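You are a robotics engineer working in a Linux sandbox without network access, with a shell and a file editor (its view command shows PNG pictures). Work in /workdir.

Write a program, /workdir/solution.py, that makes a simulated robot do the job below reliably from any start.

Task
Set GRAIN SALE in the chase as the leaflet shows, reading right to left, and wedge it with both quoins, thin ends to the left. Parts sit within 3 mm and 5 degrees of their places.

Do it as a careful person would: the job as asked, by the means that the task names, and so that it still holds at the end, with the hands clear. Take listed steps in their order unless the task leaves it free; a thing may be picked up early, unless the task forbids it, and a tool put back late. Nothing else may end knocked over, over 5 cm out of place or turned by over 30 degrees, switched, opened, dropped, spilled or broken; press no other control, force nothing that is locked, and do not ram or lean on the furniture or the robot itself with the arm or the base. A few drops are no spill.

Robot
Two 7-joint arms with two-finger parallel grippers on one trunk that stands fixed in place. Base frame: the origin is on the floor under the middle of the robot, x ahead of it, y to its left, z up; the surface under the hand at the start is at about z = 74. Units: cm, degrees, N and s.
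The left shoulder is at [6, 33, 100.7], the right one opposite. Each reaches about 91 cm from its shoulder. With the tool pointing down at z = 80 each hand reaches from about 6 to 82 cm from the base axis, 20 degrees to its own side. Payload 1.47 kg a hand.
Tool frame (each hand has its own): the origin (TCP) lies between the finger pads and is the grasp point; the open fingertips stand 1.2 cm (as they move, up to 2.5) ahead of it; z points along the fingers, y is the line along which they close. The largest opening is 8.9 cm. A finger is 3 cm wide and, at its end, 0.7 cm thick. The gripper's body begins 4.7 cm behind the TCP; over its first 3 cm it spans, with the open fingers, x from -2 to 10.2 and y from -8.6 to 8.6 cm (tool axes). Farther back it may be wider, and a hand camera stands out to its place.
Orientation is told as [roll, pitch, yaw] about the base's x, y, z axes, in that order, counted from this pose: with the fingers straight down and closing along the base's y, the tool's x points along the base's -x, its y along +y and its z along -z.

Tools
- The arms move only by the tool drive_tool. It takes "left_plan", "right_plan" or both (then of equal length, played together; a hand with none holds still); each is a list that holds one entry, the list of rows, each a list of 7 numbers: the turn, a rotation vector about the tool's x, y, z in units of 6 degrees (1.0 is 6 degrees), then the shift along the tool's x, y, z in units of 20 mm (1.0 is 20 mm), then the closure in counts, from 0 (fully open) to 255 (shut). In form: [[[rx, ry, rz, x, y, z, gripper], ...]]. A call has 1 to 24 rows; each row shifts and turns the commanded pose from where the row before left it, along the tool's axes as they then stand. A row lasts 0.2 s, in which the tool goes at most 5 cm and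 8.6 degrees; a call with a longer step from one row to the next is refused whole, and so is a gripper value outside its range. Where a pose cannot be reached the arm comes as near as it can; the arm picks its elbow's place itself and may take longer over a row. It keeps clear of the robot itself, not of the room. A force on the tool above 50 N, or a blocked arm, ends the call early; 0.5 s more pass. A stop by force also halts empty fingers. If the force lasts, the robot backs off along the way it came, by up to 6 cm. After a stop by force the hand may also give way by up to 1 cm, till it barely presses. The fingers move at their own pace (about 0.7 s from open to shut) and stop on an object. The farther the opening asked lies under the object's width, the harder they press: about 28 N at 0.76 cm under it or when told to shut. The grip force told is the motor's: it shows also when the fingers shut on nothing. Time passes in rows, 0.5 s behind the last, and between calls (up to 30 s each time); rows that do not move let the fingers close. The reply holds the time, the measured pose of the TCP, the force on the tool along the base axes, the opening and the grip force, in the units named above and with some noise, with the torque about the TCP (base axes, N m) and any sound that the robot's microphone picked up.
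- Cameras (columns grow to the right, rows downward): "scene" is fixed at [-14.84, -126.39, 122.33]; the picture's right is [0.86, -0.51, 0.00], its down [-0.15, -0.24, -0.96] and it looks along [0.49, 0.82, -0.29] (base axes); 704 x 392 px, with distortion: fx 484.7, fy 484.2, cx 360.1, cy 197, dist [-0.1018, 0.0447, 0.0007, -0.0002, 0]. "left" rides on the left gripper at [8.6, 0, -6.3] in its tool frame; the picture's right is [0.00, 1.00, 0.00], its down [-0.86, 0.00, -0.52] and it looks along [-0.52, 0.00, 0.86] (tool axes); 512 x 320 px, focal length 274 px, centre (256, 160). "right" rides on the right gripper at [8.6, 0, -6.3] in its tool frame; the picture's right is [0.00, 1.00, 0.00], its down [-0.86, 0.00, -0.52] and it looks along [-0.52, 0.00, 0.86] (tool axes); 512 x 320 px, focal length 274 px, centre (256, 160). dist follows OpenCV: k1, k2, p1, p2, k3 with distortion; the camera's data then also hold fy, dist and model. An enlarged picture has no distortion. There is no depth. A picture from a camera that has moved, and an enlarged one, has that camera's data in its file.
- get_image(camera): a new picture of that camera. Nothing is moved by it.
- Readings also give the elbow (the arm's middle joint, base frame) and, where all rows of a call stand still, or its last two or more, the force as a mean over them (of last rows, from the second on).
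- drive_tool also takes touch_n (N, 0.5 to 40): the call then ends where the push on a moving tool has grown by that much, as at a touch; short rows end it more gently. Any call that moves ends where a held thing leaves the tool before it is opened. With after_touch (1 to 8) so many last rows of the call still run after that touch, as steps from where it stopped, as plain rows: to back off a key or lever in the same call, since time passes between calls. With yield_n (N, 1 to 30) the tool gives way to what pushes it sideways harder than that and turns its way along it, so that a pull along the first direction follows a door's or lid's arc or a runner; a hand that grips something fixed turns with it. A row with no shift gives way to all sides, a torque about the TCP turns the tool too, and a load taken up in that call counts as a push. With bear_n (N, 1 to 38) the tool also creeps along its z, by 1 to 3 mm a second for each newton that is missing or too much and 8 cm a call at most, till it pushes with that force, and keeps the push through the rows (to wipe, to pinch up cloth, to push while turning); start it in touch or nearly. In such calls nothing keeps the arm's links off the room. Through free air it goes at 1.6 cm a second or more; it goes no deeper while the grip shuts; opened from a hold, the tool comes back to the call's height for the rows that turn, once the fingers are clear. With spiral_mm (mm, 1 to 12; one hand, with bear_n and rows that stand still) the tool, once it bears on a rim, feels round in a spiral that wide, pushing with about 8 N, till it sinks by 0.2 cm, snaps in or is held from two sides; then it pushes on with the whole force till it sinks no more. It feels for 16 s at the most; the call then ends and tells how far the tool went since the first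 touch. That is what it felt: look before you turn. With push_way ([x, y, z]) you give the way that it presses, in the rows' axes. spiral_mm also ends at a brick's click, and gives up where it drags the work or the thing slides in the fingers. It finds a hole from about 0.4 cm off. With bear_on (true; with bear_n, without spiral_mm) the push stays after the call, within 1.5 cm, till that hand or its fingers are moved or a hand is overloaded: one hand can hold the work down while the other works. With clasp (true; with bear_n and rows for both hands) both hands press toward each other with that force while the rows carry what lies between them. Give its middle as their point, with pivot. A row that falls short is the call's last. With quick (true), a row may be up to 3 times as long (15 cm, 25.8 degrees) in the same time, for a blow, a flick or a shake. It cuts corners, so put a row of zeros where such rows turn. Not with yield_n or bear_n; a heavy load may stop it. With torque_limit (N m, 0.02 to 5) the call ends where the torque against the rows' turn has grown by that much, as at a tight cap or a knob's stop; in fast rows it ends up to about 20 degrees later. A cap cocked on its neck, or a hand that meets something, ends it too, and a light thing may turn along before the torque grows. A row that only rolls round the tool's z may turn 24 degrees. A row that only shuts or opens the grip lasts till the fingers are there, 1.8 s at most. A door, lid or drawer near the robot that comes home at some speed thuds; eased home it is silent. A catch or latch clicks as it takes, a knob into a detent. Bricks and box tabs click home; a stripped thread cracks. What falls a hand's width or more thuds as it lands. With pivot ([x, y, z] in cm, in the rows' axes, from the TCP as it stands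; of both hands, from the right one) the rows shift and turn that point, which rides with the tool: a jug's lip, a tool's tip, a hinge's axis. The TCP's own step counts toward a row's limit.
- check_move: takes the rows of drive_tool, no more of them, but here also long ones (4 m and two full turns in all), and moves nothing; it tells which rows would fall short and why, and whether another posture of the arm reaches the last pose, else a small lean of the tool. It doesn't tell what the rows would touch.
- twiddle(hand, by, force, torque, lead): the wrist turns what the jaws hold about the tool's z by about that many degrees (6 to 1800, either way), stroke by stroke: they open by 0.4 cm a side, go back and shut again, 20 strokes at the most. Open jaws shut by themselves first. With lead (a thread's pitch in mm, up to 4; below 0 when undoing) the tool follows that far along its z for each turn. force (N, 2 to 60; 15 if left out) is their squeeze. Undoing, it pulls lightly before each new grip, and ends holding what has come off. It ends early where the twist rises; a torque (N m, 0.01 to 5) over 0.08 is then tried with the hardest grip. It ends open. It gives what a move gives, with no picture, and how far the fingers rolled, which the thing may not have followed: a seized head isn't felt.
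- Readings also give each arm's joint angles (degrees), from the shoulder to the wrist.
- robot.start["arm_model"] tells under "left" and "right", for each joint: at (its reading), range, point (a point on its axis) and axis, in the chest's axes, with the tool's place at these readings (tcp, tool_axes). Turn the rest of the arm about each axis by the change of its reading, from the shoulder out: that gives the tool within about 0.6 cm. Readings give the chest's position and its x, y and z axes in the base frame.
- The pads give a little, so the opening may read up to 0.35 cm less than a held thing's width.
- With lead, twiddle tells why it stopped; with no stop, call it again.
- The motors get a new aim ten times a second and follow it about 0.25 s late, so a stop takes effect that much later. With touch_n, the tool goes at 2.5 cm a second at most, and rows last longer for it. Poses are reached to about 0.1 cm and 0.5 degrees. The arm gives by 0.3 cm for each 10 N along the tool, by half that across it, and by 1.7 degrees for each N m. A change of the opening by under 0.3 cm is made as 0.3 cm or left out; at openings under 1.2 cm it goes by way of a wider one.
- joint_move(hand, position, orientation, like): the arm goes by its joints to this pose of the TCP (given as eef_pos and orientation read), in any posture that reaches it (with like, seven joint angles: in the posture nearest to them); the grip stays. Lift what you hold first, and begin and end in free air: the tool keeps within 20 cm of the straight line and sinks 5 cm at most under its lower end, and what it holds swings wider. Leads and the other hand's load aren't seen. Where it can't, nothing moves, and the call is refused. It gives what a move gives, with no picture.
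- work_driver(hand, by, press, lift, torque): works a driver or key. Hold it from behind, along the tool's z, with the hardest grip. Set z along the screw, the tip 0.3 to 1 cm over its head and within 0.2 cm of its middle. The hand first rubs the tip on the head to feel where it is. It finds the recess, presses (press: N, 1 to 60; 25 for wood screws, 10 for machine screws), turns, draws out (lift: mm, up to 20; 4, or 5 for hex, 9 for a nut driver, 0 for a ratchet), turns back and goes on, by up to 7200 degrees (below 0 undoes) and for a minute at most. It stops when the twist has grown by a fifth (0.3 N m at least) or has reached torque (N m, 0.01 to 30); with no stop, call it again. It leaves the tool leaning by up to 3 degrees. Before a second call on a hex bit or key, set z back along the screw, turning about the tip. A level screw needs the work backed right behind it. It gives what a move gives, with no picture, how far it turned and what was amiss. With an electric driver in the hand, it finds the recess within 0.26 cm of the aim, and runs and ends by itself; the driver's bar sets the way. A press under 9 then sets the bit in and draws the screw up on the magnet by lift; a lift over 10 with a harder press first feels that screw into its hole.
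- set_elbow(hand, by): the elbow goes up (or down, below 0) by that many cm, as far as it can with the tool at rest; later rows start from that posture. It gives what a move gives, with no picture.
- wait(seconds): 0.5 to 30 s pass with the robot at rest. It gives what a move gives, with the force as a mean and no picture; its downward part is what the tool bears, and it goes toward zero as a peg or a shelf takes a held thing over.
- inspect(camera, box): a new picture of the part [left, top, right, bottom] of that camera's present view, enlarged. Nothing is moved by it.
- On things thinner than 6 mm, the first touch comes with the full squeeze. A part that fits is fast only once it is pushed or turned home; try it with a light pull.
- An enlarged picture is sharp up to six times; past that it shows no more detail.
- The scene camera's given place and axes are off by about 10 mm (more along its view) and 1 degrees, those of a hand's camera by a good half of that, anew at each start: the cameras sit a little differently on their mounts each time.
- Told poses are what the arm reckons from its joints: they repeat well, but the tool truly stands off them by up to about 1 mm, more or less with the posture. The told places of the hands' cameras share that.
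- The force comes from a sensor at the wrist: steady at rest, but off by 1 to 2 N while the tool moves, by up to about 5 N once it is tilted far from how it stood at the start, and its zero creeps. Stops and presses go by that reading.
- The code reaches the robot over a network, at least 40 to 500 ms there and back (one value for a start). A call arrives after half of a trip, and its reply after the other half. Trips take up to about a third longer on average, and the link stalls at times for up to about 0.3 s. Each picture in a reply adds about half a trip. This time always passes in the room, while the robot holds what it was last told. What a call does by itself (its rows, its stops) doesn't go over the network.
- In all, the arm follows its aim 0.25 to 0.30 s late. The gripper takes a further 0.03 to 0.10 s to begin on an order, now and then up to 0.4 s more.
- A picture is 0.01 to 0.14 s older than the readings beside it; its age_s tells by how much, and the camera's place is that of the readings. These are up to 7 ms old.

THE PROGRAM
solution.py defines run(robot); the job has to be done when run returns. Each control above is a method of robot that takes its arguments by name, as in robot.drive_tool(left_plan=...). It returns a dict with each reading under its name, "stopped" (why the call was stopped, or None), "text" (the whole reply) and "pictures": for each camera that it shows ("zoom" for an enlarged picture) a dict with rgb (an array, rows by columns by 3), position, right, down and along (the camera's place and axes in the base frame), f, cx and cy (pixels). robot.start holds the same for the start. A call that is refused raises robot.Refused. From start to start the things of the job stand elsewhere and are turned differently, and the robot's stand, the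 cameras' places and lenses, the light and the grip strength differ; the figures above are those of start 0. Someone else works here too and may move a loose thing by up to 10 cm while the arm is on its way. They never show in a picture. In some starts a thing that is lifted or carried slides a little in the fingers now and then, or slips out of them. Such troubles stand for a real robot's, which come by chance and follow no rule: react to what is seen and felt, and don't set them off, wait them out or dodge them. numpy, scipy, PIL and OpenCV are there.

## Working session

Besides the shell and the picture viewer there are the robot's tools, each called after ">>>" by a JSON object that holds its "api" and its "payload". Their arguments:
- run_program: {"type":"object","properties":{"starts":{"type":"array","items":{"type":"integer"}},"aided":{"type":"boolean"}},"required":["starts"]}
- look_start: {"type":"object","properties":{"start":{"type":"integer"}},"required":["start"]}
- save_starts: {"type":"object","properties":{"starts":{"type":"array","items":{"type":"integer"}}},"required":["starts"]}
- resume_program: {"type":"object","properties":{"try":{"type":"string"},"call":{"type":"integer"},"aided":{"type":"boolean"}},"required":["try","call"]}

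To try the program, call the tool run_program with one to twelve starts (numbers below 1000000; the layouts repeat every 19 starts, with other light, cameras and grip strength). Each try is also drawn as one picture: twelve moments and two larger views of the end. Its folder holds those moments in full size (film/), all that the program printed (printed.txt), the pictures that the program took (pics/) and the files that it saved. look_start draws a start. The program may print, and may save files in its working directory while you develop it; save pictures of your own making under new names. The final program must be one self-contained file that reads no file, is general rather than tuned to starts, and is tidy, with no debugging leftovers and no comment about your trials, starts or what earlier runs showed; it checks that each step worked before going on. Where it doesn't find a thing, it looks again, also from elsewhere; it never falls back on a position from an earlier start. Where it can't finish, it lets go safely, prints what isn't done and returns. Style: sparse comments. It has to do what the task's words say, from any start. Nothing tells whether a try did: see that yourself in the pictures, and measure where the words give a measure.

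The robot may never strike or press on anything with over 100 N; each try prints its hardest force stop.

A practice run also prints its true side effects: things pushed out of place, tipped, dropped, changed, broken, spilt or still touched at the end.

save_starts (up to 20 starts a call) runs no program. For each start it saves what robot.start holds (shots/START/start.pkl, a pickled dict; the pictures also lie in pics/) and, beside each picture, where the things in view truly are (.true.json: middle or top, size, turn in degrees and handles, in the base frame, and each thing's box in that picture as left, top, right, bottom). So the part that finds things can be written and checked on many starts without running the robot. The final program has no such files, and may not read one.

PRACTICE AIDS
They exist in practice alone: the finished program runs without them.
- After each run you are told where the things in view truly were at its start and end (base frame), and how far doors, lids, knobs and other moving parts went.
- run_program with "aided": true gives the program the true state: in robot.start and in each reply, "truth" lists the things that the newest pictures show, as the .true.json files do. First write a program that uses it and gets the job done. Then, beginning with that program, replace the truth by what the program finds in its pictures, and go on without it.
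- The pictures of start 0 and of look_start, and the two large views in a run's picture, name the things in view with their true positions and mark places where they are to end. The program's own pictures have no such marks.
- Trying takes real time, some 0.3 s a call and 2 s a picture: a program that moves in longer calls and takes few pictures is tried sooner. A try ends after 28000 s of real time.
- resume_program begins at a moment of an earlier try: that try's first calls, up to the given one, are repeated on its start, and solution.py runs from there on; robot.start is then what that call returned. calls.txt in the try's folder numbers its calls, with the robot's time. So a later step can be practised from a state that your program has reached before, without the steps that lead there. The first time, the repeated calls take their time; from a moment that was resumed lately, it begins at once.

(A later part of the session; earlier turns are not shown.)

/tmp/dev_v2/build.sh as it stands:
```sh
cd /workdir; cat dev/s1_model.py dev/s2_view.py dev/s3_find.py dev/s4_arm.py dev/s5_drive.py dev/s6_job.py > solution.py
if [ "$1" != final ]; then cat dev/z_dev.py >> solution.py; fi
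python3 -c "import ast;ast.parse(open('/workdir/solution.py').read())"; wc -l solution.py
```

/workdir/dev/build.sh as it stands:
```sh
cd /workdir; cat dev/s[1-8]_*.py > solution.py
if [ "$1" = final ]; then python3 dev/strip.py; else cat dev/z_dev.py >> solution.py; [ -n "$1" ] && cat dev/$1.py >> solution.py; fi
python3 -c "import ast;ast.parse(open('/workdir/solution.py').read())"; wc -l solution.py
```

```bash
cd /workdir; cat dev/s5_drive.py dev/s6_survey.py
```

```text
class Arm(Links):
    """Moves one hand; keeps track of the pose that it was last told and of what it holds."""

    def __init__(self, robot, name):
        super().__init__(robot.start, name)
        self.robot, self.name, self.reading = robot, name, robot.start
        self.aim, self.grip = self.measured(), OPEN
        self.part = self.hold = self.held_width = None
        picture = robot.start["pictures"][name]
        camera = np.eye(4)
        camera[:3] = np.transpose([picture[k] for k in ("right", "down", "along", "position")])
        camera[:3, :3] = Rotation.from_matrix(camera[:3, :3]).as_matrix()
        self.mount = inv(self.aim) @ camera
        self.view = View(picture, self.mount, self.aim, OPEN, np.array([-0.15, -0.19, 5.0]))

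    def call(self, control, **arguments):
        try:
            return getattr(self.robot, control)(**arguments)
        except self.robot.Refused as refusal:
            raise Failed(str(refusal)) from None

    def read(self, key):
        return self.reading[f"{self.name}_{key}"]

    def measured(self):
        pose = rigid(self.read("eef_pos"))
        pose[:3, :3] = Rotation.from_euler("xyz", self.read("orientation"), degrees=True).as_matrix()
        return pose @ DOWN

    def held(self):
        """The part in the hand, where it now is."""
        return self.part.at(self.aim @ inv(self.hold))

    def look(self):
        self.reading = self.call("wait", seconds=0.5)
        self.settle()
        picture = self.call("get_image", camera=self.name)["pictures"][self.name]
        self.view = View(picture, self.mount, self.measured(), self.read("gripper_width"),
                         self.view.table)
        return self.view

    def enlarge(self, points):
        """An enlarged view of some points of the last view."""
        pixels, size = self.view.project(points), np.array(self.view.rgb.shape[1::-1])
        half = size / 2 * max((np.ptp(pixels, axis=0) / size).max() + 0.08, 0.25)
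        if half[0] > size[0] / 3:
            return self.view
        middle = ((pixels.min(0) + pixels.max(0)) / 2).clip(half, size - half)
        window = [int(v) for v in np.r_[middle - half, middle + half]]
        picture = self.call("inspect", camera=self.name, box=window)["pictures"]["zoom"]
        return View(picture, self.mount, self.measured(), self.read("gripper_width"),
                    self.view.table)

    def halt(self):
        self.reading = self.call("wait", seconds=1.0)
        self.aim = self.measured()

    def slipped(self):
        return self.part is not None and self.read("gripper_width") < self.held_width - 0.4

    def settle(self, stop_allowed=False):
        """Checks the last move: that it arrived, and that what was held still is."""
        if self.slipped():
            raise Failed("it slipped out of the fingers")
        if self.reading["stopped"] and not stop_allowed:
            raise Failed(self.reading["stopped"])
        if distance(self.aim, self.measured()) > 0.4 or angle(self.aim, self.measured()) > 2:
            raise Failed("the arm fell short")

    def drive(self, goal, shares, **options):
        """Goes the straight way to `goal`, a row for each share of it; true at a touch."""
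        start, closure = self.aim, float(np.clip(255 * (1 - self.grip / OPEN), 0, 255))
        for first in range(0, len(shares), 24):
            rows = []
            for share in shares[first:first + 24]:
                pose = between(start, goal, share)
                step = inv(self.aim) @ pose
                rows.append([*(turn_of(step) / 6).tolist(), *(step[:3, 3] / 2).tolist(), closure])
                self.aim = pose
            self.reading = self.call("drive_tool", **{f"{self.name}_plan": [rows]}, **options)
            touched = bool(self.reading["stopped"]) and "touch_n" in options
            if touched:
                way, gone = (goal - start)[:3, 3], (self.measured() - start)[:3, 3]
                self.aim = between(start, goal, gone @ way / max(way @ way, 1e-6))
            self.settle(touched)
            if touched:
                return True
        return False

    def move(self, goal, grip=None, step=3.0, turn=8.0):
        if grip is not None:
            self.grip = min(grip, OPEN)
        count = max(distance(self.aim, goal) / step, angle(self.aim, goal) / turn, 1)
        self.drive(goal, np.linspace(0, 1, int(np.ceil(count)) + 1)[1:])

    def lift(self, height, step=3.0):
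        self.move(shifted(self.aim, (0, 0, height)), step=step)

    def creep(self, goal, force, slow):
        length = max(distance(self.aim, goal), 1e-3)
        left = np.r_[np.arange(0, slow, 0.08), np.arange(slow, 30, 0.3)]
        return self.drive(goal, 1 - left[left < length][::-1] / length, touch_n=force)

    def feel(self, goal, force, slow):
        """Moves until something is touched, the last `slow` cm at a crawl; true at a touch.

        The force reads false at speed, so a touch before the crawl has to come twice.
        """
        while self.creep(goal, force, slow):
            here, left = self.aim, distance(self.aim, goal)
            if left < slow:
                return True
            self.move(between(here, goal, -0.15 / left))
            if self.creep(between(here, goal, min(0.35 / left, 1)), force, 1):
                return True
        return False

    def lower(self, goal, leeway=0.15, force=5.0):
        """Goes down to `goal`, or to just above what it meets within `leeway` of it."""
        if self.feel(goal, force, 0.16):
            if distance(self.aim, goal) > leeway:
                raise Failed("something was in the way")
            self.lift(0.1)

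    def close_on(self, width):
        """Grips; true where what is between the fingers has about that width."""
        self.move(self.aim, max(width - 0.9, 0))
        self.held_width = self.read("gripper_width")
        return -0.45 < self.held_width - width < 0.3

    def release(self, slack):
        self.part = None
        self.move(self.aim, self.read("gripper_width") + slack)

    def jump(self, goal, joints):
        angles = Rotation.from_matrix((goal @ DOWN)[:3, :3]).as_euler("xyz", degrees=True)
        self.reading = self.call("joint_move", hand=self.name, position=goal[:3, 3].tolist(),
                                 orientation=angles.tolist(), like=joints.tolist())
        self.aim = goal
        self.settle()

    def legs(self, start, goal, length):
        """Poses from `start` on to `goal`, turning the way that the wrist allows."""
        ends = [np.r_[pose[:3, 3], self.twist(pose), attitude(pose)[1:]] for pose in (start, goal)]
        count = int(distance(start, goal) // length) + 1
        return [tool_pose(v[:3], self.bearing(v[:3]) + self.side * (v[3] + 180), *v[4:])
                for v in np.linspace(*ends, count + 1)[1:]]

    def travel(self, goal, bench):
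        """Goes through free air, round the leaflet and with no dip on the way."""
        body = hand_points(self.read("gripper_width"))
        if self.part:
            body = np.vstack([body, self.part.at(inv(self.hold)).corners()])
        ends = [moved(pose, body) for pose in (self.aim, goal)]
        lowest = min(points[:, 2].min() for points in ends) - 0.4
        room = min([1.5] + [bench.clearance(points) - 0.3 for points in ends if bench])
        for length, back, up in ((200, 0, 0), (25, 0, 0), (25, 6, 0), (25, 14, 0), (10, 0, 0),
                                 (10, 10, 0), (25, 4, 4), (25, 10, 10), (25, 8, 28)):
            stops = [self.aim, goal]
            if back:
                stops[1:1] = [shifted(pose, (-min(back, max(pose[0, 3] - 40, 0)), 0, up))
                              for pose in stops]
            poses = [pose for pair in zip(stops, stops[1:]) for pose in self.legs(*pair, length)]
            postures = [np.array(self.read("joint angles"))] + [self.posture(p) for p in poses]
            if any(joints is None for joints in postures):
                continue
            swept = np.vstack([moved(self.forward(joints)[0], body)
                               for pair in zip(postures, postures[1:])
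                               for joints in np.linspace(*pair, 20)[1:]])
            if swept[:, 2].min() > lowest and (not bench or bench.clearance(swept) > room):
                for pose, joints in zip(poses, postures[1:]):
                    self.jump(pose, joints)
                return
        raise Failed("there is no free way")


class Rig:
    """The two arms, of which one works while the other is parked."""

    def __init__(self, robot):
        self.arms = [Arm(robot, "left"), Arm(robot, "right")]
        self.busy = list(self.arms)
        self.bench = None

    def park(self, arm):
        arm.travel(tool_pose((30, arm.side * 48, 104), arm.side * 90), self.bench)
        self.busy.remove(arm)

    def go(self, arm, tool, grip=None):
        for other in [other for other in self.busy if other is not arm]:
            self.park(other)
        self.busy = [arm]
        if angle(arm.aim, tool) > 20 or distance(arm.aim, tool) > 12:
            if grip is not None and grip < arm.grip:
                arm.move(arm.aim, grip)
            arm.travel(tool, self.bench)
            if grip in (None, arm.grip):
                return
        arm.move(tool, grip, 2.0)

    def rise(self, arm):
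        points = moved(arm.aim, hand_points(arm.read("gripper_width")))
        if arm.part:
            points = np.vstack([points, arm.held().corners()])
        gap = TABLE + CARRY - points[:, 2].min()
        if gap > 0.1:
            arm.lift(gap, 1.0)

    def effort(self, arm, tools, opening=OPEN):
        """How awkward some poses are for an arm; infinite where one cannot be taken."""
        worst, hand = 0.0, hand_points(opening)
        for tool in tools:
            room = self.bench.clearance(moved(tool, hand)) if self.bench else 50
            joints = arm.posture(tool) if room > 0.3 and arm.side * tool[1, 3] > -28 else None
            if joints is None or joints[3] < 27 or abs(joints[6]) > 171:
                return np.inf
            worst = max(worst, max(50 - joints[3], 0) / 5 + max(joints[3] - 168, 0) / 2
                        + max(3 - room, 0) * 2)
        return worst

    def handy(self, choices, opening=OPEN):
        """The arm and poses of the easiest of some (arm, poses, drawback) choices, or None."""
        costs = [self.effort(arm, tools, opening) + drawback + 3 * (arm not in self.busy)
                 + abs(arm.twist(tools[0]) - arm.twist(arm.aim)) / 100
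                 for arm, tools, drawback in choices]
        return choices[int(np.argmin(costs))][:2] if np.isfinite(min(costs)) else None

    def look_from(self, choices):
        """A view from the handiest of some choices, or None."""
        choice = self.handy(choices)
        if choice is None:
            return None
        arm, (tool,) = choice
        self.go(arm, tool, OPEN)
        return arm.look()

    def gaze(self, point, reach, yaws=range(0, 360, 45), tilts=(31, 15, 0, 50)):
        """A view of a point from `reach` cm; at a tilt of 31 the camera looks straight down."""
        choices = []
        for arm, yaw, tilt in product(self.arms, yaws, tilts):
            tool = tool_pose((0, 0, 0), yaw, tilt)
            camera = tool @ arm.mount
            eye = point - reach * unit(camera[:3, 2] - 0.12 * camera[:3, 1])
            drawback = abs(tilt - tilts[0]) / 10
            choices.append((arm, [shifted(tool, eye - camera[:3, 3])], drawback))
        return self.look_from(choices)

    def overview(self, arm, x=60, z=110, ys=(50, 30, 10)):
        views = [self.look_from([(arm, [tool_pose((x - back, arm.side * y, z), arm.side * 90, 31)],
                                  back * 10) for back in (0, 5, 10)]) for y in ys]
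        return [view for view in views if view]

    def survey(self, *place):
        arms = sorted(self.arms, key=lambda arm: arm not in self.busy)
        return [view for arm in arms for view in self.overview(arm, *place)]


class Survey(Rig):
    """Keeps track of the chase and of the parts: loose, placed, held or lost."""

    def __init__(self, robot, names):
        super().__init__(robot)
        self.names, self.chase = names, None
        self.loose, self.placed, self.lost = [], [], []

    def things(self, without=None):
        return [part for part in self.loose + self.placed + [self.chase] if part is not without]

    def wanted(self, name):
        parts = self.loose + self.placed + self.lost + [arm.part for arm in self.arms if arm.part]
        return self.names.count(name) > sum(part.name == name for part in parts)

    def prepare(self):
        views = {arm: self.overview(arm) for arm in self.arms}
        every = [view for arm in self.arms for view in views[arm]]
        self.bench = Bench(every)
        self.chase = find_chase(every) or self.seek_chase()
        for arm in self.arms[::-1]:
            self.tune(arm, views[arm])
        self.bench = Bench(every)
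        self.take_stock(every)
        for place in ((50, 104), (64, 102, (56, 40, 22, 4))):
            if any(map(self.wanted, self.names)):
                self.take_stock(self.survey(*place))

    def seek_chase(self):
        for x, z in ((55, 108), (46, 104)):
            for arm in sorted(self.arms, key=lambda arm: arm not in self.busy):
                chase = find_chase(self.overview(arm, x, z, (2, 16)))
                if chase:
                    return chase
        raise Failed("the chase is not to be seen")

    def move_chase(self, pose):
        for part in self.placed:
            part.pose = pose @ inv(self.chase.pose) @ part.pose
        self.chase.pose = pose

    def follow_chase(self, view, others=()):
        """Corrects the chase's pose; false where it is not where it was."""
        pose, found, count = fit(view, self.chase, ways(0.6, 0.6, about_z=2),
                                 self.things(self.chase) + list(others))
        self.note("chase", inv(self.chase.pose) @ pose, found, count)
        if found > 0.45 and count > 50:
            self.move_chase(pose)
        return found > 0.45 or count <= 50

    def tune(self, arm, earlier):
        """Finds the camera's mount from views of the chase from all round."""
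        middle = self.chase.middle()
        away = middle[:2] - arm.shoulder[:2]
        over = arm.shoulder[:2] + unit(away) * min(norm(away) - 3, 63)
        views = []
        for twist, aside, z in ((-140, 0, 93), (-50, 9, 95), (-50, -9, 95), (40, 0, 93),
                                (130, 0, 93), (130, 0, 86)):
            tool = tool_pose((*over, z), arm.bearing(middle) + arm.side * (twist + 180))
            tool = tool @ rigid((0, aside, 0))
            tools = [shifted(tool, (*-unit(away) * back, 0)) for back in (0, 4, 8, 12)]
            for tool in [tool for tool in tools if self.effort(arm, [tool]) < 4][:1]:
                self.go(arm, tool)
                views.append(arm.look())
        edges = moved(self.chase.pose, self.chase.shape.samples[:, :3])
        near = [view for view in views + earlier if view.sees(edges).mean() > 0.4]
        mount, pose, found = calibrate(near, self.chase) if len(near) > 2 else (None, None, 0)
        if found < 0.55:
            raise Failed("the chase did not show clearly")
        arm.mount, self.chase.pose = mount, pose
        for view in earlier:
            view.pose = view.tool @ mount

    def take_stock(self, views):
        """Follows the loose parts that some views show, and adds those still wanted."""
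        found = []
        for view in views:
            self.loose = [part for part in self.loose
                          if view.share(view.colours.table, part.core()) < 0.6]
            skip = self.bench.off_table(view) | view.cover(self.chase.corners())
            found += find_parts(view, skip, [self.chase])
        for part in distinct(found):
            there = [old for old in self.loose if old.holds(part.core())]
            same = [old for old in there if old.name == part.name]
            if same:
                same[0].pose = part.pose
            elif self.wanted(part.name) and all(old.score < part.score for old in there):
                self.loose = [old for old in self.loose if old not in there] + [part]

    def spot(self, arm, part):
        """Takes a close look at a loose part; false where it is not there."""
        view, others = arm.look(), self.things(part)
        if part.name in ("N", "red quoin", "green quoin") and judge(view, part, others).score > 0.6:
            view = arm.enlarge(part.at(part.pose @ np.diag([1.7, 1.7, 1, 1])).corners())
        found = [judge(view, part.at(part.pose @ flat(0, 0, 0, yaw)), others)
                 for yaw in ((0,) if part.name in SYMMETRIC else (0, 180))]
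        best = max(found, key=lambda guess: guess.score)
        self.note("spot", part.name, inv(part.pose) @ best.pose, *[f.score for f in found])
        if best.score > 0.65:
            part.pose = best.pose
        return best.score > 0.65

    def miss(self, part):
        """Looks round for a part that is not where it was seen."""
        self.loose.remove(part)
        self.take_stock([view for view in [self.gaze(part.middle(), 32)] if view])
        if self.wanted(part.name):
            self.lost.append(part)

    def clues(self, view, part):
        return Clues(view, part.name, self.things(part), self.bench)

    def circle(self, part, point):
        """Views of a point from above and, aslant, from four sides."""
        reach = 27 if part.shape.long else 21
        near = point + np.reshape(np.meshgrid(*[(-1, 1)] * 3), (3, -1)).T * (3.5, 3.5, 2)
        sides = [(range(0, 360, 45), (31, 15))]
        sides += [((yaw, yaw + 25, yaw - 25), (-12, 0, 12)) for yaw in (0, 90, 180, 270)]
        return [self.gaze(point, reach, *side) and (self.busy[0].view if part.shape.long
                                                    else self.busy[0].enlarge(near))
                for side in sides]

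    def hunt(self, part):
        """Finds a part in any attitude; returns the ways that it may lie, each with a score."""
        for search in (lambda: [self.gaze(part.middle() * (1, 1, 0) + (0, 0, TABLE), 32)],
                       self.survey, lambda: self.survey(50, 104)):
            views = [view for view in search() if view]
            self.take_stock(views)
            leads = [lead for view in views for lead in self.clues(view, part).leads()]
            leads.sort(key=lambda lead: norm(lead[1] - part.middle()) / 20 - np.log(lead[0]))
            tried = []
            for _, point in leads:
                if len(tried) < 3 and all(norm(point - other) > 4 for other in tried):
                    tried.append(point)
                    guesses = self.examine(part, point)
                    if guesses:
                        part.pose, part.score = guesses[0].pose, guesses[0].score
                        return guesses
        raise Failed("it is not to be seen")

    def examine(self, part, point):
        views = [view for view in self.circle(part, point) if view]
        clues = [self.clues(view, part) for view in views]
        pose, score = locate(clues, part, point) if len(views) > 1 else (None, 0)
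        self.note("locate", part.name, point, pose, score, len(views))
        if score < 0.25:
            return []
        found = part.at(pose)
        if not (found.lies_on(TABLE) or found.lies_on(TABLE + FLOOR)):
            return [found]
        guesses = [refit(views, guess, self.things()) for guess in lookalikes(found)]
        for guess in guesses:
            guess.score += np.mean([clue.score(guess.pose[None]) for clue in clues])
            guess.score += 0.015 * guess.pose[2, 2]
        guesses.sort(key=lambda guess: -guess.score)
        self.note("guesses", *[f"{g.pose[2, :3].round(1)}{g.score:.2f}" for g in guesses[:6]])
        return guesses

    def note(self, *what):
        pass
```

```bash
cd /workdir; cat dev/s7_handle.py dev/z_dev.py
```

```text
PADS = np.array([(x, 0, -z) for x in np.linspace(-1.35, 1.35, 10) for z in np.arange(0.15, 3, 0.3)])
LEANS = list(product((0, 8, -10, 16, -18, 24, 32, 40, 48), (0, 12, -12, 24, -24)))


def grasps(part, leans=LEANS, asides=None):
    """(grasp, width) for the ways to get hold of a part as it lies, the plainest first.

    leans: the hand's tilts and rolls. asides: shifts from the part's middle toward the camera.
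    """
    rest, own = part.rest(), part.at(np.eye(4))
    if asides is None:
        asides = (0.4, 3, -3, 6, -6) if part.shape.long else (0, 0.9, -0.9)
    options = []
    for yaw in (0, 90, 180, 270):
        frame = inv(rest) @ flat(0, 0, 0, yaw)
        points = moved(inv(frame), part.shape.samples[:, :3])
        for aside in asides:
            x = (points[:, 0].min() + points[:, 0].max()) / 2 - aside
            near = points[np.abs(points[:, 0] - x) < 1.5]
            if len(near) < 4 or np.ptp(near[:, 1]) > 6:
                continue
            width, top = np.ptp(near[:, 1]), near[:, 2].max()
            for tilt, roll in leans:
                sines = np.abs(np.sin(np.radians((tilt, roll))))
                low = max(min(0.4, top / 4) + sines @ (1.5, width / 2 + 1), top - 2.5)
                for z in [low] + [z for z in (top - 1.1, top - 0.75, top - 0.5) if z > low + 0.2]:
                    tips = frame @ tool_pose((x, near[:, 1].min() + width / 2, z), 0, tilt, roll)
                    slope = np.degrees(np.arccos(np.clip(-part.pose[2, :3] @ tips[:3, 2], -1, 1)))
                    cost = slope + 1.5 * abs(roll) + 4 * abs(aside) + 10 * (z - low)
                    options.append((cost, tips, width))
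    for _, tips, width in sorted(options, key=lambda option: option[0]):
        if own.holds(moved(tips, PADS)) >= 7:
            yield tips @ rigid((0, 0, -tip_length(width))), width


def breadth(part, tool):
    """How wide a part is between the pads of a hand."""
    x, y, _ = moved(inv(tool) @ part.pose, part.shape.samples[:, :3]).T
    return np.ptp(y[np.abs(x) < 1.5]) if (np.abs(x) < 1.5).any() else 0.0


class Handling(Survey):
    """Takes parts up, sets them down, and stands up those that fell."""

    def approach(self, arm, tool):
        """Where the hand looks from before it grasps at `tool`."""
        return shifted(tool, (*unit(arm.shoulder - tool[:3, 3])[:2], 8))

    def taking(self, arm, part, tool, width):
        """The effort of a grasp at `tool`; infinite where the hand has no room."""
        opening = min(width + 1.2, OPEN)
        hand = moved(tool, np.vstack([finger_points(width, opening), hand_points(opening)]))
        if hand[:, 2].min() < TABLE + 0.1 or any(
                other.holds(hand, 0.15) for other in self.things(part)
                if distance(other.pose, tool) < 10 + other.shape.size.max()):
            return np.inf
        effort = self.effort(arm, [tool, shifted(tool, (0, 0, CARRY))], opening)
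        if effort == np.inf:
            return effort
        return max(effort, self.effort(arm, [self.approach(arm, tool)]))

    def free_places(self, part, pose, apart=0.0):
        """Places with room on the table for a part turned like `pose`, the best first."""
        shape, start = part.shape, part.middle()
        pose = shifted(pose, -moved(pose, shape.middle) * (1, 1, 0))
        pose[2, 3] -= moved(pose, shape.corners)[:, 2].min()
        spots = grid(np.arange(30, 75, 2), np.arange(-54, 55, 2), TABLE)
        spots = spots[norm(spots[:, :2] - start[:2], axis=1) >= apart]
        stretch = np.min([norm(spots[:, :2] - arm.shoulder[:2], axis=1) for arm in self.arms], 0)
        far = (norm(spots - start, axis=1) + 0.7 * norm(spots - self.chase.middle(), axis=1)
               + 0.8 * (stretch - 58).clip(0))
        chart, options = self.bench.room(self.things(part)), []
        for yaw in range(0, 360, 45):
            outline = moved(flat(0, 0, 0, yaw) @ pose, shape.samples[::4, :3])
            room = self.bench.read(chart, (spots[:, None] + outline).reshape(-1, 3))
            room = room.reshape(len(spots), -1).min(1)
            costs = far - 6 * room.clip(0, 4) + abs(wrap(yaw)) / 45
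            options += [(costs[i], yaw, i) for i in np.flatnonzero(room > 1.4)]
        return (flat(*spots[i], yaw) @ pose for _, yaw, i in sorted(options))

    def stage(self, arm, part, hold, width, places, good=lambda pose: True):
        """The first good one of some places where a grasp can set a part down, or None."""
        within = (pose for pose in places if self.taking(arm, part, pose @ hold, width) < 2)
        return next(filter(good, islice(within, 1200)), None)

    def relay(self, part, moves, good=lambda pose: True, apart=0.0):
        """(arm, grasp, width, place) for the first move that can be made, or None.

        A move is a grasp, its width, and how the part is to be turned when it is set down.
        """
        moves, arms = list(moves), sorted(self.arms, key=lambda arm: arm not in self.busy)
        starts = ((arm, *move) for limits in ((0, 3), (3, 20)) for move in moves for arm in arms
                  if limits[0] <= self.taking(arm, part, part.pose @ move[0], move[1]) < limits[1])
        for arm, hold, width, pose in islice(starts, 24):
            place = self.stage(arm, part, hold, width, self.free_places(part, pose, apart), good)
            if place is not None:
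                return arm, hold, width, place
        return None

    def close_round(self, arm, part, hold, width):
        """Brings the fingers down round a part and grips; true where the width is right."""
        tool = part.pose @ hold
        up = unit((0, 0, 1) - tool[2, 1] * tool[:3, 1])
        tips = moved(tool, finger_points(width, width + 1.2))[:, 2].min()
        arm.move(shifted(tool, up * (part.corners()[:, 2].max() + 0.6 - tips)), width + 1.2)
        arm.lower(tool)
        return arm.close_on(width)

    def take(self, arm, part, hold, width):
        held = self.close_round(arm, part, hold, width)
        if held and part in self.loose:
            offset = self.clues(arm.look(), part).offset(part, (part.pose @ hold)[:3, 0])
            self.note("offset", offset)
            held = abs(offset) < 0.55
        if not held:
            raise Failed("it is not where it was seen")
        (self.loose if part in self.loose else self.lost).remove(part)
        arm.part, arm.hold = part, hold
        arm.lift(max(TABLE + CARRY - part.corners()[:, 2].min(), 2), 1.0)

    def put_down(self, arm, pose, sure):
        """Sets the held part on the table; unless it is sure to stand so, it counts as lost."""
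        part, tool = arm.part, pose @ arm.hold
        self.go(arm, shifted(tool, (0, 0, CARRY)))
        arm.feel(shifted(tool, (0, 0, -0.4)), 4, 0.8)
        part.pose = pose
        (self.loose if sure else self.lost).append(part)
        arm.release(1.2)
        arm.lift(7)

    def set_aside(self, arm):
        part = arm.part
        places = chain([part.pose] * bool(part.stands_on(TABLE)), self.free_places(part, part.laid()))
        place = self.stage(arm, part, arm.hold, arm.held_width, places)
        if place is None:
            raise Failed("there is no room to set it down")
        self.put_down(arm, place, False)

    def carry(self, part, arm, hold, width, place):
        self.go(arm, self.approach(arm, part.pose @ hold), OPEN)
        self.take(arm, part, hold, width)
        self.put_down(arm, place, False)

    def gauge(self, part, guesses):
        """Tells by its width in the fingers on which face a nearly square part lies."""
        for (hold, width), arm in product(grasps(part), self.busy + self.arms):
            tool = part.pose @ hold
            widths = np.array([breadth(guess, tool) for guess in guesses])
            if width < 3 and self.taking(arm, part, tool, width) < 6:
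                if np.ptp(widths) > 0.05:
                    self.go(arm, self.approach(arm, tool), OPEN)
                    self.close_round(arm, part, hold, widths.max())
                    misses = np.abs(widths - arm.held_width)
                    part.pose = guesses[np.argmax([g.score for g in guesses] - 4 * misses)].pose
                    self.note("gauge", arm.held_width, widths, part.pose[2, :3])
                    arm.release(1.2)
                    self.rise(arm)
                return

    def tip_up(self, part):
        """Turns a short part by 80 degrees toward upright and lets it topple the rest."""
        moves = []
        for start, end in ((-22, 58), (58, -22)):
            for hold, width in grasps(part, [(start, 0)], np.linspace(-1.6, 1.6, 9)):
                turned = part.pose @ hold @ rigid(turn=(0, end - start, 0)) @ inv(hold)
                tips = moved(turned @ hold, finger_points(width, width))[:, 2].min()
                if (turned[2, 2] > part.pose[2, 2] + 0.5
                        and tips > part.at(turned).corners()[:, 2].min() + 0.3):
                    moves.append((hold, width, turned))
        move = self.relay(part, moves)
        if move:
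            self.carry(part, *move)
        return bool(move)

    def meeting(self, giver, taker, gift, receipt):
        """Poses in which two hands, leaning apart, hold a part together, or None."""
        choices = []
        for x, y, yaw, roll in product((38, 46), range(-20, 21, 10), (0, 180), (45, -45)):
            first = tool_pose((x, y, TABLE + 10), yaw, 0, roll)
            second = first @ inv(gift) @ receipt
            if giver.side * first[1, 2] < 0 and second[2, 2] < -0.6:
                cost = (self.effort(giver, [first], 4) + abs(y) / 20
                        + self.effort(taker, [second, second @ rigid((0, 0, -10))], 4)
                        + max(16 - distance(first, self.chase.pose), 0) / 4)
                choices.append((cost, first, second))
        best = min(choices, key=lambda choice: choice[0], default=[np.inf])
        return best[1:] if best[0] < np.inf else None

    def hand_over(self, part):
        """Gives a long part a quarter turn toward upright by passing it from hand to hand."""
        rests = [rest for rest in part.shape.rests if abs(rest[2, :3] @ part.pose[2, :3]) < 0.2
                 and part.at(rest).corners()[:, 2].max() < 6]
        goal = part.at(shifted(max(rests, key=lambda rest: rest[2, 2]), (0, 0, TABLE)))
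        for (gift, width), (receipt, span), (giver, taker) in product(
                grasps(part, [(0, 0), (16, 0)], [3.0]), list(grasps(goal, [(0, 0)], [3.0]))[:2],
                (self.arms, self.arms[::-1])):
            if gift[:3, 0] @ receipt[:3, 0] > 0 or self.taking(giver, part, part.pose @ gift, width) > 6:
                continue
            poses = self.meeting(giver, taker, gift, receipt)
            place = poses and self.stage(taker, part, receipt, span, self.free_places(part, goal.pose))
            if place is not None:
                break
        else:
            return False
        self.go(giver, self.approach(giver, part.pose @ gift), OPEN)
        self.take(giver, part, gift, width)
        self.go(giver, poses[0])
        self.busy = [giver, taker]
        taker.move(taker.aim, span + 2.4)
        taker.travel(poses[1] @ rigid((0, 0, -10)), self.bench)
        met = not taker.feel(poses[1], 5, 0.16) and taker.close_on(span)
        if met:
            taker.part, taker.hold, part.pose = part, receipt, place
        idle = giver if met else taker
        idle.release(2.0)
        idle.move(idle.aim @ rigid((0, 0, -10)))
        if not met:
            raise Failed("the other hand did not get hold of it")
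        self.put_down(taker, place, False)
        return True

    def stand_up(self, part, guesses):
        """Takes a found part a step toward standing upright on the table."""
        if part.lies_on(TABLE) and part.name not in FACES:
            self.gauge(part, guesses)
        if part.stands_on(TABLE):
            self.lost.remove(part)
            self.loose.append(part)
        elif not (part.lies_on(TABLE) and (self.hand_over if part.shape.long else self.tip_up)(part)):
            move = self.relay(part, [(*grip, part.laid()) for grip in grasps(part)], apart=5)
            if move is None:
                raise Failed("it lies where the fingers cannot get at it")
            self.carry(part, *move)




# ---- development hooks ----
import pickle, traceback, time as _time
np.set_printoptions(precision=2, suppress=True, linewidth=170)
LOG, NOTES = [], []
def _fmt(v):
    if isinstance(v, np.ndarray) and v.shape == (4, 4): return f"{v[:3, 3]}{np.round(turn_of(v), 1)}"
    if isinstance(v, (float, np.floating)): return f"{v:.2f}"
    return str(v)
def _note(self, *what):
    t = max(a.reading["time"] for a in self.arms)
    NOTES.append(f"{t:6.1f} p{len(LOG)} " + " ".join(map(_fmt, what)))
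Survey.note = _note
_call = Arm.call
def _call2(self, control, **k):
    r = _call(self, control, **k)
    if control in ("get_image", "inspect"):
        p = dict(list(r["pictures"].values())[0]); m = self.measured(); ch = JOB.chase and JOB.chase.pose
        tags = [f.name for f in traceback.extract_stack(limit=8) if f.name not in ("_call2", "look", "g", "look_from", "<lambda>", "<listcomp>", "gaze", "view_chase")]
        p.update(tag=tags[-1], hand=self.name, tcp=m[:3, 3], R=m[:3, :3], w=self.read("gripper_width"), mount=self.mount, chase=ch, t=self.reading["time"], table=self.view.table,
                 loose=[(q.name, q.pose) for q in JOB.loose], placed=[(q.name, inv(ch) @ q.pose) for q in JOB.placed], lost=[(q.name, q.pose) for q in JOB.lost],
                 carried=self.part and (self.part.name, self.hold), truth=r.get("truth"))
        LOG.append(p)
    return r
Arm.call = _call2
_init = Job.__init__
def _init2(self, robot):
    global JOB; JOB = self; _init(self, robot)
Job.__init__ = _init2
def _wrap(cls, name, show):
    f = getattr(cls, name)
    def g(self, *a, **k):
        t = _time.process_time(); r = f(self, *a, **k); t = _time.process_time() - t
        s = show(self, a, r)
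        if s: JOB.note(name, *s, *([f"cpu={t:.0f}"] if t > 3 else []))
        return r
    setattr(cls, name, g)
_wrap(Survey, "take_stock", lambda s, a, r: [len(s.loose), "wanted", [n for n in s.names if s.wanted(n)], "low", [f"{p.name}:{p.score:.2f}" for p in s.loose if p.score < .82]])
_wrap(Survey, "tune", lambda s, a, r: [a[0].name, s.chase.pose])
_wrap(Job, "plan", lambda s, a, r: [a[0].name, r[0].pose[:2, 3], r[1].name, attitude(r[0].pose @ r[2]).round(), None if r[4] is None else r[4][:2, 3]])
_wrap(Handling, "relay", lambda s, a, r: [a[0].name, r and (r[0].name, attitude(a[0].pose @ r[1]).round(), round(r[2], 2), r[3][:2, 3], attitude(r[3] @ r[1]).round())])
_wrap(Handling, "hand_over", lambda s, a, r: [r])
_wrap(Survey, "spot", lambda s, a, r: [] if r else ["MISSING"])
_wrap(Job, "lose", lambda s, a, r: ["LOST", a[0].name])
_wrap(Job, "push", lambda s, a, r: [] if r else ["NO ROOM"])
_wrap(Arm, "close_on", lambda s, a, r: [a[0], s.held_width])
_creep = Arm.creep
def _creep2(self, goal, force, slow):
    f0 = np.array(self.read("wrist_force")); way = unit((goal - self.aim)[:3, 3])
    r = _creep(self, goal, force, slow)
    if r and distance(self.aim, goal) >= slow: JOB.note("early", force, distance(self.aim, goal), way, np.array(self.read("wrist_force")) - f0)
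    return r
Arm.creep = _creep2
_finit = Failed.__init__
def _finit2(self, *a):
    _finit(self, *a); JOB.note("failed", "<".join(f.name for f in traceback.extract_stack(limit=9)[-2::-1] if f.name != "g"))
Failed.__init__ = _finit2
_main = run
def run(robot):
    try: _main(robot)
    except Exception:
        NOTES.append(traceback.format_exc()[-900:]); print("EXCEPTION")
    for s in JOB.steps:
        if s.part: NOTES.append(f"final {s.name} {JOB.offset(s)}")
    open("notes.txt", "w").write("\n".join(NOTES) + "\n")
    pickle.dump((LOG, JOB.bench and dict(vars(JOB.bench))), open("log.pkl", "wb"))
    print(len(JOB.placed), "placed", sum("RETRY" in n for n in NOTES), "retries")
```

```bash
cd /workdir; cat dev/s8_job.py
```

```text
LEFT, UP = np.array([-1.0, 0, 0]), np.array([0, 1.0, 0])


class Step:
    """A part's place in the chase, and how it is held and brought there.

    entry: where the part is let down, counted from its place.
    tips: the middle between the fingertips, in the part's frame. yaw: the hand's, on the part.
    ahead: a shift of the grasp toward the camera, which keeps a long part's end in view.
    """

    def __init__(self, name, place, method, entry, tips, width, yaw=0.0, ahead=0.0):
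        self.name, self.method, self.width, self.tips = name, method, width, tips[2]
        self.shape, self.place = SHAPES[name], flat(*place, FLOOR)
        self.entry = shifted(self.place, (*entry, 0))
        self.grasps = [grasp(tips, width, yaw + flip) @ rigid((ahead, 0, 0)) for flip in (0, 180)]
        self.part, self.seen, self.pushes, self.entries = None, False, 0, 0


def row(names, y):
    """Left to right; the fingers keep off the left neighbour, and the last part's off the wall."""
    x, steps = 1.7 - INNER_X, []
    for name in names:
        width, last = SHAPES[name].size[0], len(steps) == len(names) - 1
        tips = (max(1.8 - width / 2, 0), 0, 0.85 if last and name == "quad" else 0.7)
        steps.append(Step(name, (x + width / 2 + 0.02, y), "drop" if last else "slide",
                          (0.8, -1.9), tips, 5.0))
        x += width + 0.02
    return steps


def leaflet_steps():
    """The parts in the leaflet's order."""
    return [
        Step("long stick", (0, 7.35), "slant", (0, -1.7), (0, 0, 0.6), 1.7, ahead=0.9),
        Step("short stick", (-7.9, 1.15), "slide", (1.7, -0.8), (0, 0, 0.6), 1.7, 90),
        *row("NIARG", 4.0),
        Step("rule", (0.85, 1.1), "slant", (0, -1.9), (0, 0, 0.7), 0.8, ahead=0.2),
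        *row(["quad", *"ELAS", "quad"], -1.8),
        Step("foot stick", (0, -5.5), "slant", (0, -1.0), (0, 0.35, 0.9), 1.82, 2.3, ahead=0.9),
        Step("red quoin", (-4.2, -7.255), "wedge", (2.4, -0.5), (0, -1.15, 0.95), 4.0, 90),
        Step("green quoin", (3.6, -6.945), "wedge", (2.4, -0.6), (0, -0.9, 0.95), 4.0, 90),
    ]


class Job(Handling):
    def __init__(self, robot):
        self.steps = leaflet_steps()
        super().__init__(robot, [step.name for step in self.steps])
        self.ready = self.upset = self.disturbed = False

    # Fetching

    def settings(self, step):
        """The arms and grasps that can bring a part to its place, each with its effort."""
        poses = [step.entry, shifted(step.entry, (0, 0, CARRY - FLOOR))]
        choices = [(self.effort(arm, [self.chase.pose @ pose @ hold for pose in poses],
                                step.width + 0.6), arm, hold)
                   for arm in self.arms for hold in step.grasps]
        choices = [choice for choice in choices if np.isfinite(choice[0])]
        if not choices:
            raise Failed("its place is out of reach")
        return choices

    def direct(self, step, part, settings, pose):
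        """The best (cost, arm, pose, grasp) to bring a part at `pose` straight to its place."""
        choices = []
        for (cost, arm, hold), yaw in product(settings, (0, 180)[:1 + (part.name in SYMMETRIC)]):
            turned = pose @ flat(0, 0, 0, yaw)
            turn = arm.twist(turned @ hold) - arm.twist(self.chase.pose @ step.entry @ hold)
            cost += self.taking(arm, part, turned @ hold, step.width) + abs(turn) / 100
            choices.append((cost + 1.5 * (arm not in self.busy), arm, turned, hold))
        return min(choices, key=lambda choice: choice[0])

    def plan(self, step):
        """(part, arm, grasp, width, place): place is where to set the part down first, or None."""
        settings = self.settings(step)
        least = min(cost for cost, _, _ in settings)
        (cost, arm, pose, hold), part = min(
            [(self.direct(step, part, settings, part.pose), part)
             for part in self.loose if part.name == step.name], key=lambda entry: entry[0][0])
        if cost > least + 9:
            move = self.relay(part, [(*grip, part.pose) for grip in grasps(part)],
                              lambda place: self.direct(step, part, settings, place)[0] < least + 6)
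            if move:
                return (part, *move)
        if cost == np.inf:
            raise Failed("it is out of reach")
        part.pose = pose
        return part, arm, hold, step.width, None

    def bring(self, step):
        if not any(part.name == step.name for part in self.loose):
            self.lost.append(Part(step.name, self.chase.pose))
            return
        part, arm, hold, width, place = self.plan(step)
        before = part.pose
        self.go(arm, self.approach(arm, part.pose @ hold), OPEN)
        if not self.spot(arm, part):
            self.miss(part)
        elif distance(part.pose, before) < 1.0 and angle(part.pose, before) < 8:
            self.take(arm, part, hold, width)
            if place is None:
                self.set_in(arm, step)
            else:
                self.put_down(arm, place, True)

    # Setting

    def along(self, arm, shift):
        """The hand's aim, shifted along the chase's axes."""
        return shifted(arm.aim, self.chase.pose[:3, :3] @ shift)

    def holding_at(self, arm, pose, up=0.0):
        """The tool's pose for the held part to be at a pose in the chase, or so far above it."""
        return self.chase.pose @ shifted(pose, (0, 0, up)) @ arm.hold

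    def set_in(self, arm, step):
        self.go(arm, self.holding_at(arm, step.entry, CARRY - FLOOR))
        if not self.follow_chase(arm.look(), [arm.held()]):
            raise Failed("the chase has moved")
        x, y = (step.entry - step.place)[:2, 3]
        if step.method == "slant":
            self.slant_in(arm, step)
        elif step.method == "wedge":
            self.drop_in(arm, step, UP, x * TAPER - y, step.tips - 0.1)
        elif step.method == "drop":
            self.drop_in(arm, step, LEFT, x, step.tips - 0.1 if step.name == "quad" else WALL - FLOOR)
        else:
            arm.move(self.holding_at(arm, step.entry, CARRY - FLOOR - 0.4))
            arm.lower(self.holding_at(arm, step.entry, 0.12), 0.7)
            self.touch(arm, *((UP, -y) if step.name == "short stick" else (LEFT, x)))
        left = (x, 0, 0) if step.name == "short stick" or step.method == "wedge" else (0, y, 0)
        self.admit(step, arm.part, self.chase.pose @ shifted(step.place, left), False)
        step.pushes, step.entries = 0, step.entries + 1
        arm.release(0.55)
        self.rise(arm)

    def admit(self, step, part, pose, seen):
        part.pose, step.part, step.seen = pose, part, seen
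        self.placed.append(part)

    def touch(self, arm, way, gap):
        """Slides the held part on until it meets what stands `gap` cm ahead."""
        start = arm.aim
        touched = arm.feel(self.along(arm, way * (gap + 0.8)), 3, 1.3)
        self.note("touch", touched, round(distance(arm.aim, start) - gap, 2))
        if not touched:
            raise Failed("it did not meet its neighbour")

    def feel_wall(self, arm, tool):
        """Goes down on to the wall's top, which should be met at `tool`, and just clear again."""
        if not arm.feel(shifted(tool, (0, 0, -0.35)), 3, 0.8) or arm.aim[2, 3] > tool[2, 3] + 0.8:
            raise Failed("the chase's wall was not felt")
        self.note("wall", round(arm.aim[2, 3] - tool[2, 3], 2))
        arm.lift(0.09)

    def drop_in(self, arm, step, way, gap, depth):
        """Slides a part over the wall's top against its neighbour, then lets it down."""
        arm.move(self.holding_at(arm, step.entry, WALL - FLOOR + 1.2))
        self.feel_wall(arm, self.holding_at(arm, step.entry, WALL - FLOOR))
        self.touch(arm, way, gap)
        arm.move(self.along(arm, -0.07 * way))
        arm.lower(shifted(arm.aim, (0, 0, -depth)), 0.3, 4)

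    def slant_in(self, arm, step):
        """Puts a long part's left end against the wall, then lets the right end down."""
        half, gap, low = step.shape.size[0] / 2, 0.75, WALL - 0.5 - FLOOR
        slanted = step.entry @ rigid((gap - half, 0, low), (0, -4.4, 0)) @ flat(half, 0, 0)
        arm.move(self.holding_at(arm, slanted, 1.6))
        arm.lower(self.holding_at(arm, slanted))
        self.touch(arm, LEFT, gap)
        x = moved(inv(self.chase.pose) @ arm.held().pose, (-half, 0, 0))[0] + half - 0.03
        level = flat(x, step.entry[1, 3], FLOOR)
        arm.move(self.holding_at(arm, level, low), step=0.1, turn=0.6)
        self.note("level", np.array(arm.read("wrist_force")), np.array(arm.read("ft_torque")))
        if step.name != "foot stick":
            arm.lower(self.holding_at(arm, level, 0.1), 0.5)

    # Pushing home

    def push(self, tips, way, length, edgewise=False):
        """Pushes with the shut fingers from `tips` along `way`, both in the chase's frame.

        Fingers over the wall's top skim along it. False where they have no room.
        """
        yaw = np.degrees(np.arctan2(way[1], way[0])) + (0 if edgewise else 90)
        choices = []
        for arm, flip in product(self.arms, (0, 180)):
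            tool = self.chase.pose @ grasp(tips, 0, yaw + flip)
            end = shifted(tool, self.chase.pose[:3, :3] @ way * length)
            choices.append((arm, [shifted(tool, (0, 0, CARRY - tips[2])), tool, end], 0))
        fingers = moved(tool, finger_points(0, 0))
        choice = self.handy(choices, 0)
        if not choice or any(part.holds(fingers, -0.1) for part in self.placed):
            return False
        arm, (above, tool, end) = choice
        self.go(arm, above, 0)
        if tips[2] == WALL:
            self.feel_wall(arm, tool)
        else:
            arm.lower(tool)
        end[2, 3] = arm.aim[2, 3]
        touched = arm.feel(end, 4, 0.9)
        self.note("push", touched, round(distance(arm.aim, end), 2))
        arm.move(self.along(arm, -0.3 * way))
        self.rise(arm)
        return True

    def push_up(self, step, x, y):
        width, length = step.shape.size
        gap, end = step.place[1, 3] - y + 0.5, y - length / 2
        if step.name == "short stick":
            return self.push((x + 0.95, end - 1.5, FLOOR + 0.95), UP, gap + 0.86)
        if step.name == "long stick":
            return self.push((x, end - 1.7, FLOOR + 0.95), UP, gap + 1.06)
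        if step.name == "rule":
            return self.push((x, end - 2.0, FLOOR + 0.3), UP, gap + 0.5, edgewise=True)
        if step.name == "foot stick":
            return self.push((1.0, -INNER_Y - 0.2, WALL), UP, 2.25)
        if step.name == "quad":
            return self.push((x - width / 2 + 1.8, -INNER_Y - 0.2, WALL), UP, 3.96)
        return self.push((x + max(1.75 - width / 2, 0), end - 1.3, FLOOR + 1.65), UP, gap + 0.66)

    def push_left(self, step, x, y):
        gap, end = x - step.place[0, 3] + 0.5, x + step.shape.size[0] / 2
        if step.name in ("I", "quad"):
            return self.push((end + 2.0, y - 0.3, FLOOR + 0.3), LEFT, gap + 0.5, edgewise=True)
        if step.name == "short stick":
            return self.push((end + 1.7, y, FLOOR + 0.95), LEFT, gap + 1.06)
        return self.push((end + 1.3, y - 0.3, FLOOR + 1.65), LEFT, gap + 0.66)

    def drive_quoin(self, step, x, y):
        way = x - step.place[0, 3] + 0.1
        return self.push((x + np.sign(way) * 3.3, y - 1.25, WALL), LEFT * np.sign(way), abs(way) + 0.66)

    def offset(self, step, pose=None):
        """How far a step's part is from its place: x, y and turn, in the chase's frame."""
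        pose = inv(step.place) @ inv(self.chase.pose) @ (step.part.pose if pose is None else pose)
        return np.array([pose[0, 3], pose[1, 3], yaw_of(pose)])

    def home(self, step):
        limits = (0.22, 0.3, 3.5) if step.method == "wedge" else (0.3, 0.32, 3.5)
        return step.part is not None and step.seen and (np.abs(self.offset(step)) < limits).all()

    def seat(self, step):
        """Pushes a part toward its place, and looks."""
        x, y, _ = self.offset(step)
        if step.method == "wedge":
            push = self.drive_quoin
        elif step.method == "slide" and x > 0.25 and y > -0.5:
            push = self.push_left
        else:
            push = self.push_up
        step.pushes += 1
        if push(step, *(step.place[:2, 3] + (x, y))) or not step.seen:
            self.inspect(step)
        last = all(later.part is None for later in self.steps[self.steps.index(step) + 1:])
        if step.part and step.pushes == 4 and last and step.entries < 3 \
                and (np.abs(self.offset(step)) > (0.5, 0.6, 5)).any():
            self.lose(step)

    # Checking

    def view_chase(self, look, others=()):
        """A view by `look` in which the chase is where it is taken to be."""
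        for again in (False, True):
            if again:
                self.move_chase(self.seek_chase().pose)
            view = look()
            if view and self.follow_chase(view, others):
                return view
        raise Failed("the chase did not show clearly")

    def measure(self, view, step, seeds):
        """Fits a placed part from some offsets; false where the view does not show it."""
        others, found = self.things(step.part), []
        for x, y, yaw in seeds:
            part = step.part.at(self.chase.pose @ step.place @ flat(x, y, 0, yaw))
            part.pose, share, count = fit(view, part, ways(0.5, 0.5, about_z=3), others)
            looks = face_match(view, part) if part.name in FACES else top_match(view, part, others)
            part.score = (share + looks) / 2 * min(1, count / 25) * (looks > 0.5)
            found.append(part)
        best = max(found, key=lambda part: part.score)
        self.note("seen", step.name, best.score, self.offset(step, best.pose))
        if best.score > 0.6:
            step.part.pose, step.seen = best.pose, True
        return best.score > 0.6

    def inspect(self, step):
        """Looks closely for a part between where it was and its place."""
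        x, y = step.place[:2, 3]
        before = self.offset(step)
        step.part.pose = self.chase.pose @ step.place
        view = self.view_chase(lambda: self.look_from([
            (arm, [self.chase.pose @ tool_pose((x * share, y * share, 12), yaw)], cost + 1 - share)
            for arm in self.arms for yaw, cost in ((90, 0), (270, 3), (0, 4), (180, 4))
            for share in (1, 0.6)]))
        seeds = np.linspace(np.zeros(3), before, int(norm(before[:2]) / 0.7) + 2)
        if not self.measure(view, step, seeds):
            self.lose(step)

    def lose(self, step):
        self.placed.remove(step.part)
        self.lost.append(step.part)
        step.part = None

    def review(self):
        """Measures all that is in the chase."""
        view = self.view_chase(lambda: self.gaze(self.chase.middle(), 24))
        steps = [step for step in self.steps if step.part]
        for step in [step for step in steps
                     if not (self.measure(view, step, [self.offset(step)]) and self.home(step))]:
            step.pushes = min(step.pushes, 2)
            self.inspect(step)
        self.disturbed = False

    # Mishaps

    def recover(self):
        """Frees the hands after a mishap."""
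        for arm in self.busy:
            arm.halt()
            if self.chase and norm(arm.aim[:2, 3] - self.chase.middle()[:2]) < 24:
                self.disturbed = True
            if arm.slipped():
                self.lost.append(arm.held())
                arm.part = None
            if arm.part is None and arm.grip > 0:
                arm.release(1.0)
            self.rise(arm)
        for arm in [arm for arm in self.busy if arm.part]:
            self.set_aside(arm)
        self.upset = False

    def retrieve(self, part):
        """Finds a lost part; unless it stands before its place, it is brought to the table."""
        guesses = self.hunt(part)
        step = next(step for step in self.steps if step.name == part.name and step.part is None)
        earlier = self.steps[:self.steps.index(step)]
        if all(other.part for other in earlier) and step.pushes < 4:
            span = np.sort([np.zeros(2), (step.entry - step.place)[:2, 3]], axis=0)
            for guess in guesses:
                offset = self.offset(step, guess.pose)
                if guess.score > part.score - 0.1 and guess.stands_on(TABLE + FLOOR) \
                        and (np.abs(offset[:2] - offset[:2].clip(*span)) < 0.5).all() \
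                        and abs(offset[2]) < 10:
                    self.lost.remove(part)
                    self.admit(step, part, guess.pose, True)
                    return
        self.disturbed |= self.bench.read(self.bench.room([self.chase]), part.corners()).min() < 1
        self.stand_up(part, guesses)

    # The whole job

    def due(self):
        return [step for step in self.steps
                if step.part is None or (not self.home(step) and step.pushes < 4)]

    def advance(self):
        """Does the next thing that there is to do; false when there is none."""
        if self.upset:
            self.recover()
        elif not self.ready:
            self.prepare()
            self.ready = True
        elif self.lost:
            self.retrieve(self.lost[0])
        elif self.disturbed:
            self.review()
        elif self.due():
            step = self.due()[0]
            (self.seat if step.part else self.bring)(step)
        else:
            return False
        return True

    def work(self):
        """Goes on until the job is done, or until it has long made no headway."""
        fewest, patience = np.inf, 0
        while True:
            if len(self.due()) < fewest:
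                fewest, patience = len(self.due()), 60
            try:
                patience -= 1
                if not self.advance():
                    return
                trouble = "no headway was made"
            except Failed as failure:
                self.note("RETRY", failure)
                self.upset, trouble = True, str(failure)
                patience -= 5
            if patience < 0:
                raise Failed(trouble)

    def stand_down(self):
        for attempt in range(3):
            try:
                if self.upset or attempt:
                    self.recover()
                for arm in list(self.busy):
                    self.park(arm)
                return
            except Failed as failure:
                print("The hands are not yet clear:", failure)


def run(robot):
    job = Job(robot)
    try:
        job.work()
        job.disturbed = True
        job.work()
    except Failed as failure:
        print("Stopped:", failure)
    finally:
        job.stand_down()
    undone = [step.name for step in job.steps if not job.home(step)]
    print("Not in place: " + ", ".join(undone) if undone else "The forme is set and wedged.")
```

```bash
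cd /workdir; sh dev/build.sh; cat dev/tv.py dev/pick.py
```

```text
2079 solution.py
import pickle,time,sys,os
for f in ('s1_model','s2_view','s3_find'): exec(open(f'/workdir/dev/{f}.py').read())
NAME={'steel chase':'chase','long furniture stick':'long stick','short furniture stick':'short stick','brass rule':'rule','blank quad':'quad','tapered foot stick':'foot stick'}
def kind(n): return NAME.get(n) or (n.split()[1].upper() if 'letter' in n else n)
def tpose(t): return flat(*t['centre'][:2],74,t['yaw'])
TONES={}
def mk(p):
    tool=np.eye(4); tool[:3,:3]=p['R']; tool[:3,3]=p['tcp']
    v=View(p,p['mount'],tool,p['w'],p.get('table',TONES.get(p['hand'],np.array([-.15,-.19,5.0])))); TONES[p['hand']]=v.table; v.tag=p['tag']; v.raw=p['rgb']; return v
def known(p):
    ch=p['chase']
    return [Part(n,q) for n,q in p['loose']]+[Part(n,ch@q) for n,q in p['placed']]+[Part('chase',ch)]
def load(r):
    L,b=pickle.load(open(f'/workdir/runs/{r}/log.pkl','rb'))
    if 'top' not in b: return L,Bench([mk(p) for p in L[:18] if p['tag']=='overview'])
    B=Bench.__new__(Bench); vars(B).update(b); return L,B
def draw(v,things,K=2,others=()):
    im=cv2.resize(np.asarray(v.raw),None,fx=K,fy=K,interpolation=cv2.INTER_CUBIC)
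    for part in things:
        e=Edges(v,part,others); e.match(part.pose,1.5)
        good=e.weight*np.exp(-.5*(e.misses(part.pose)/.9)**2)
        for q,g in zip(e.pixels(part.pose),good):
            cv2.circle(im,tuple(np.int32(np.round(((q+.5)*K-.5)*16))),12,(0,255,255) if g>.5 else (255,0,255),-1,cv2.LINE_AA,4)
    return im
def gain_im(c,k=0):
    g=c.gains[k]; return np.uint8(np.dstack([(-g).clip(0,1)*160,g.clip(0,1)*255,c.signs*160]))
def sheet(ims,cols=2,name='/tmp/a.png'):
    ims=list(ims)
    while len(ims)%cols: ims.append(ims[0]*0)
    cv2.imwrite(name,np.vstack([np.hstack(ims[i:i+cols]) for i in range(0,len(ims),cols)])[...,::-1])
np.set_printoptions(precision=2,suppress=True,linewidth=170)
import pickle,sys,numpy as np,cv2
# usage: pick.py cols scale RUN:idx,idx ...
cols=int(sys.argv[1]); K=float(sys.argv[2]); ims=[]
for a in sys.argv[3:]:
    r,idx=a.split(':'); L,_=pickle.load(open(f'runs/{r}/log.pkl','rb'))
    for i in map(int,idx.split(',')):
        im=cv2.resize(np.ascontiguousarray(L[i]['rgb']),None,fx=K,fy=K,interpolation=cv2.INTER_CUBIC); cv2.putText(im,f"{r[4:]} {i} {L[i]['tag']}",(4,14),0,.5,(255,0,255),1); ims.append(im)
while len(ims)%cols: ims.append(ims[0]*0)
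cv2.imwrite('/tmp/a.png',np.vstack([np.hstack(ims[i:i+cols]) for i in range(0,len(ims),cols)])[...,::-1])
```

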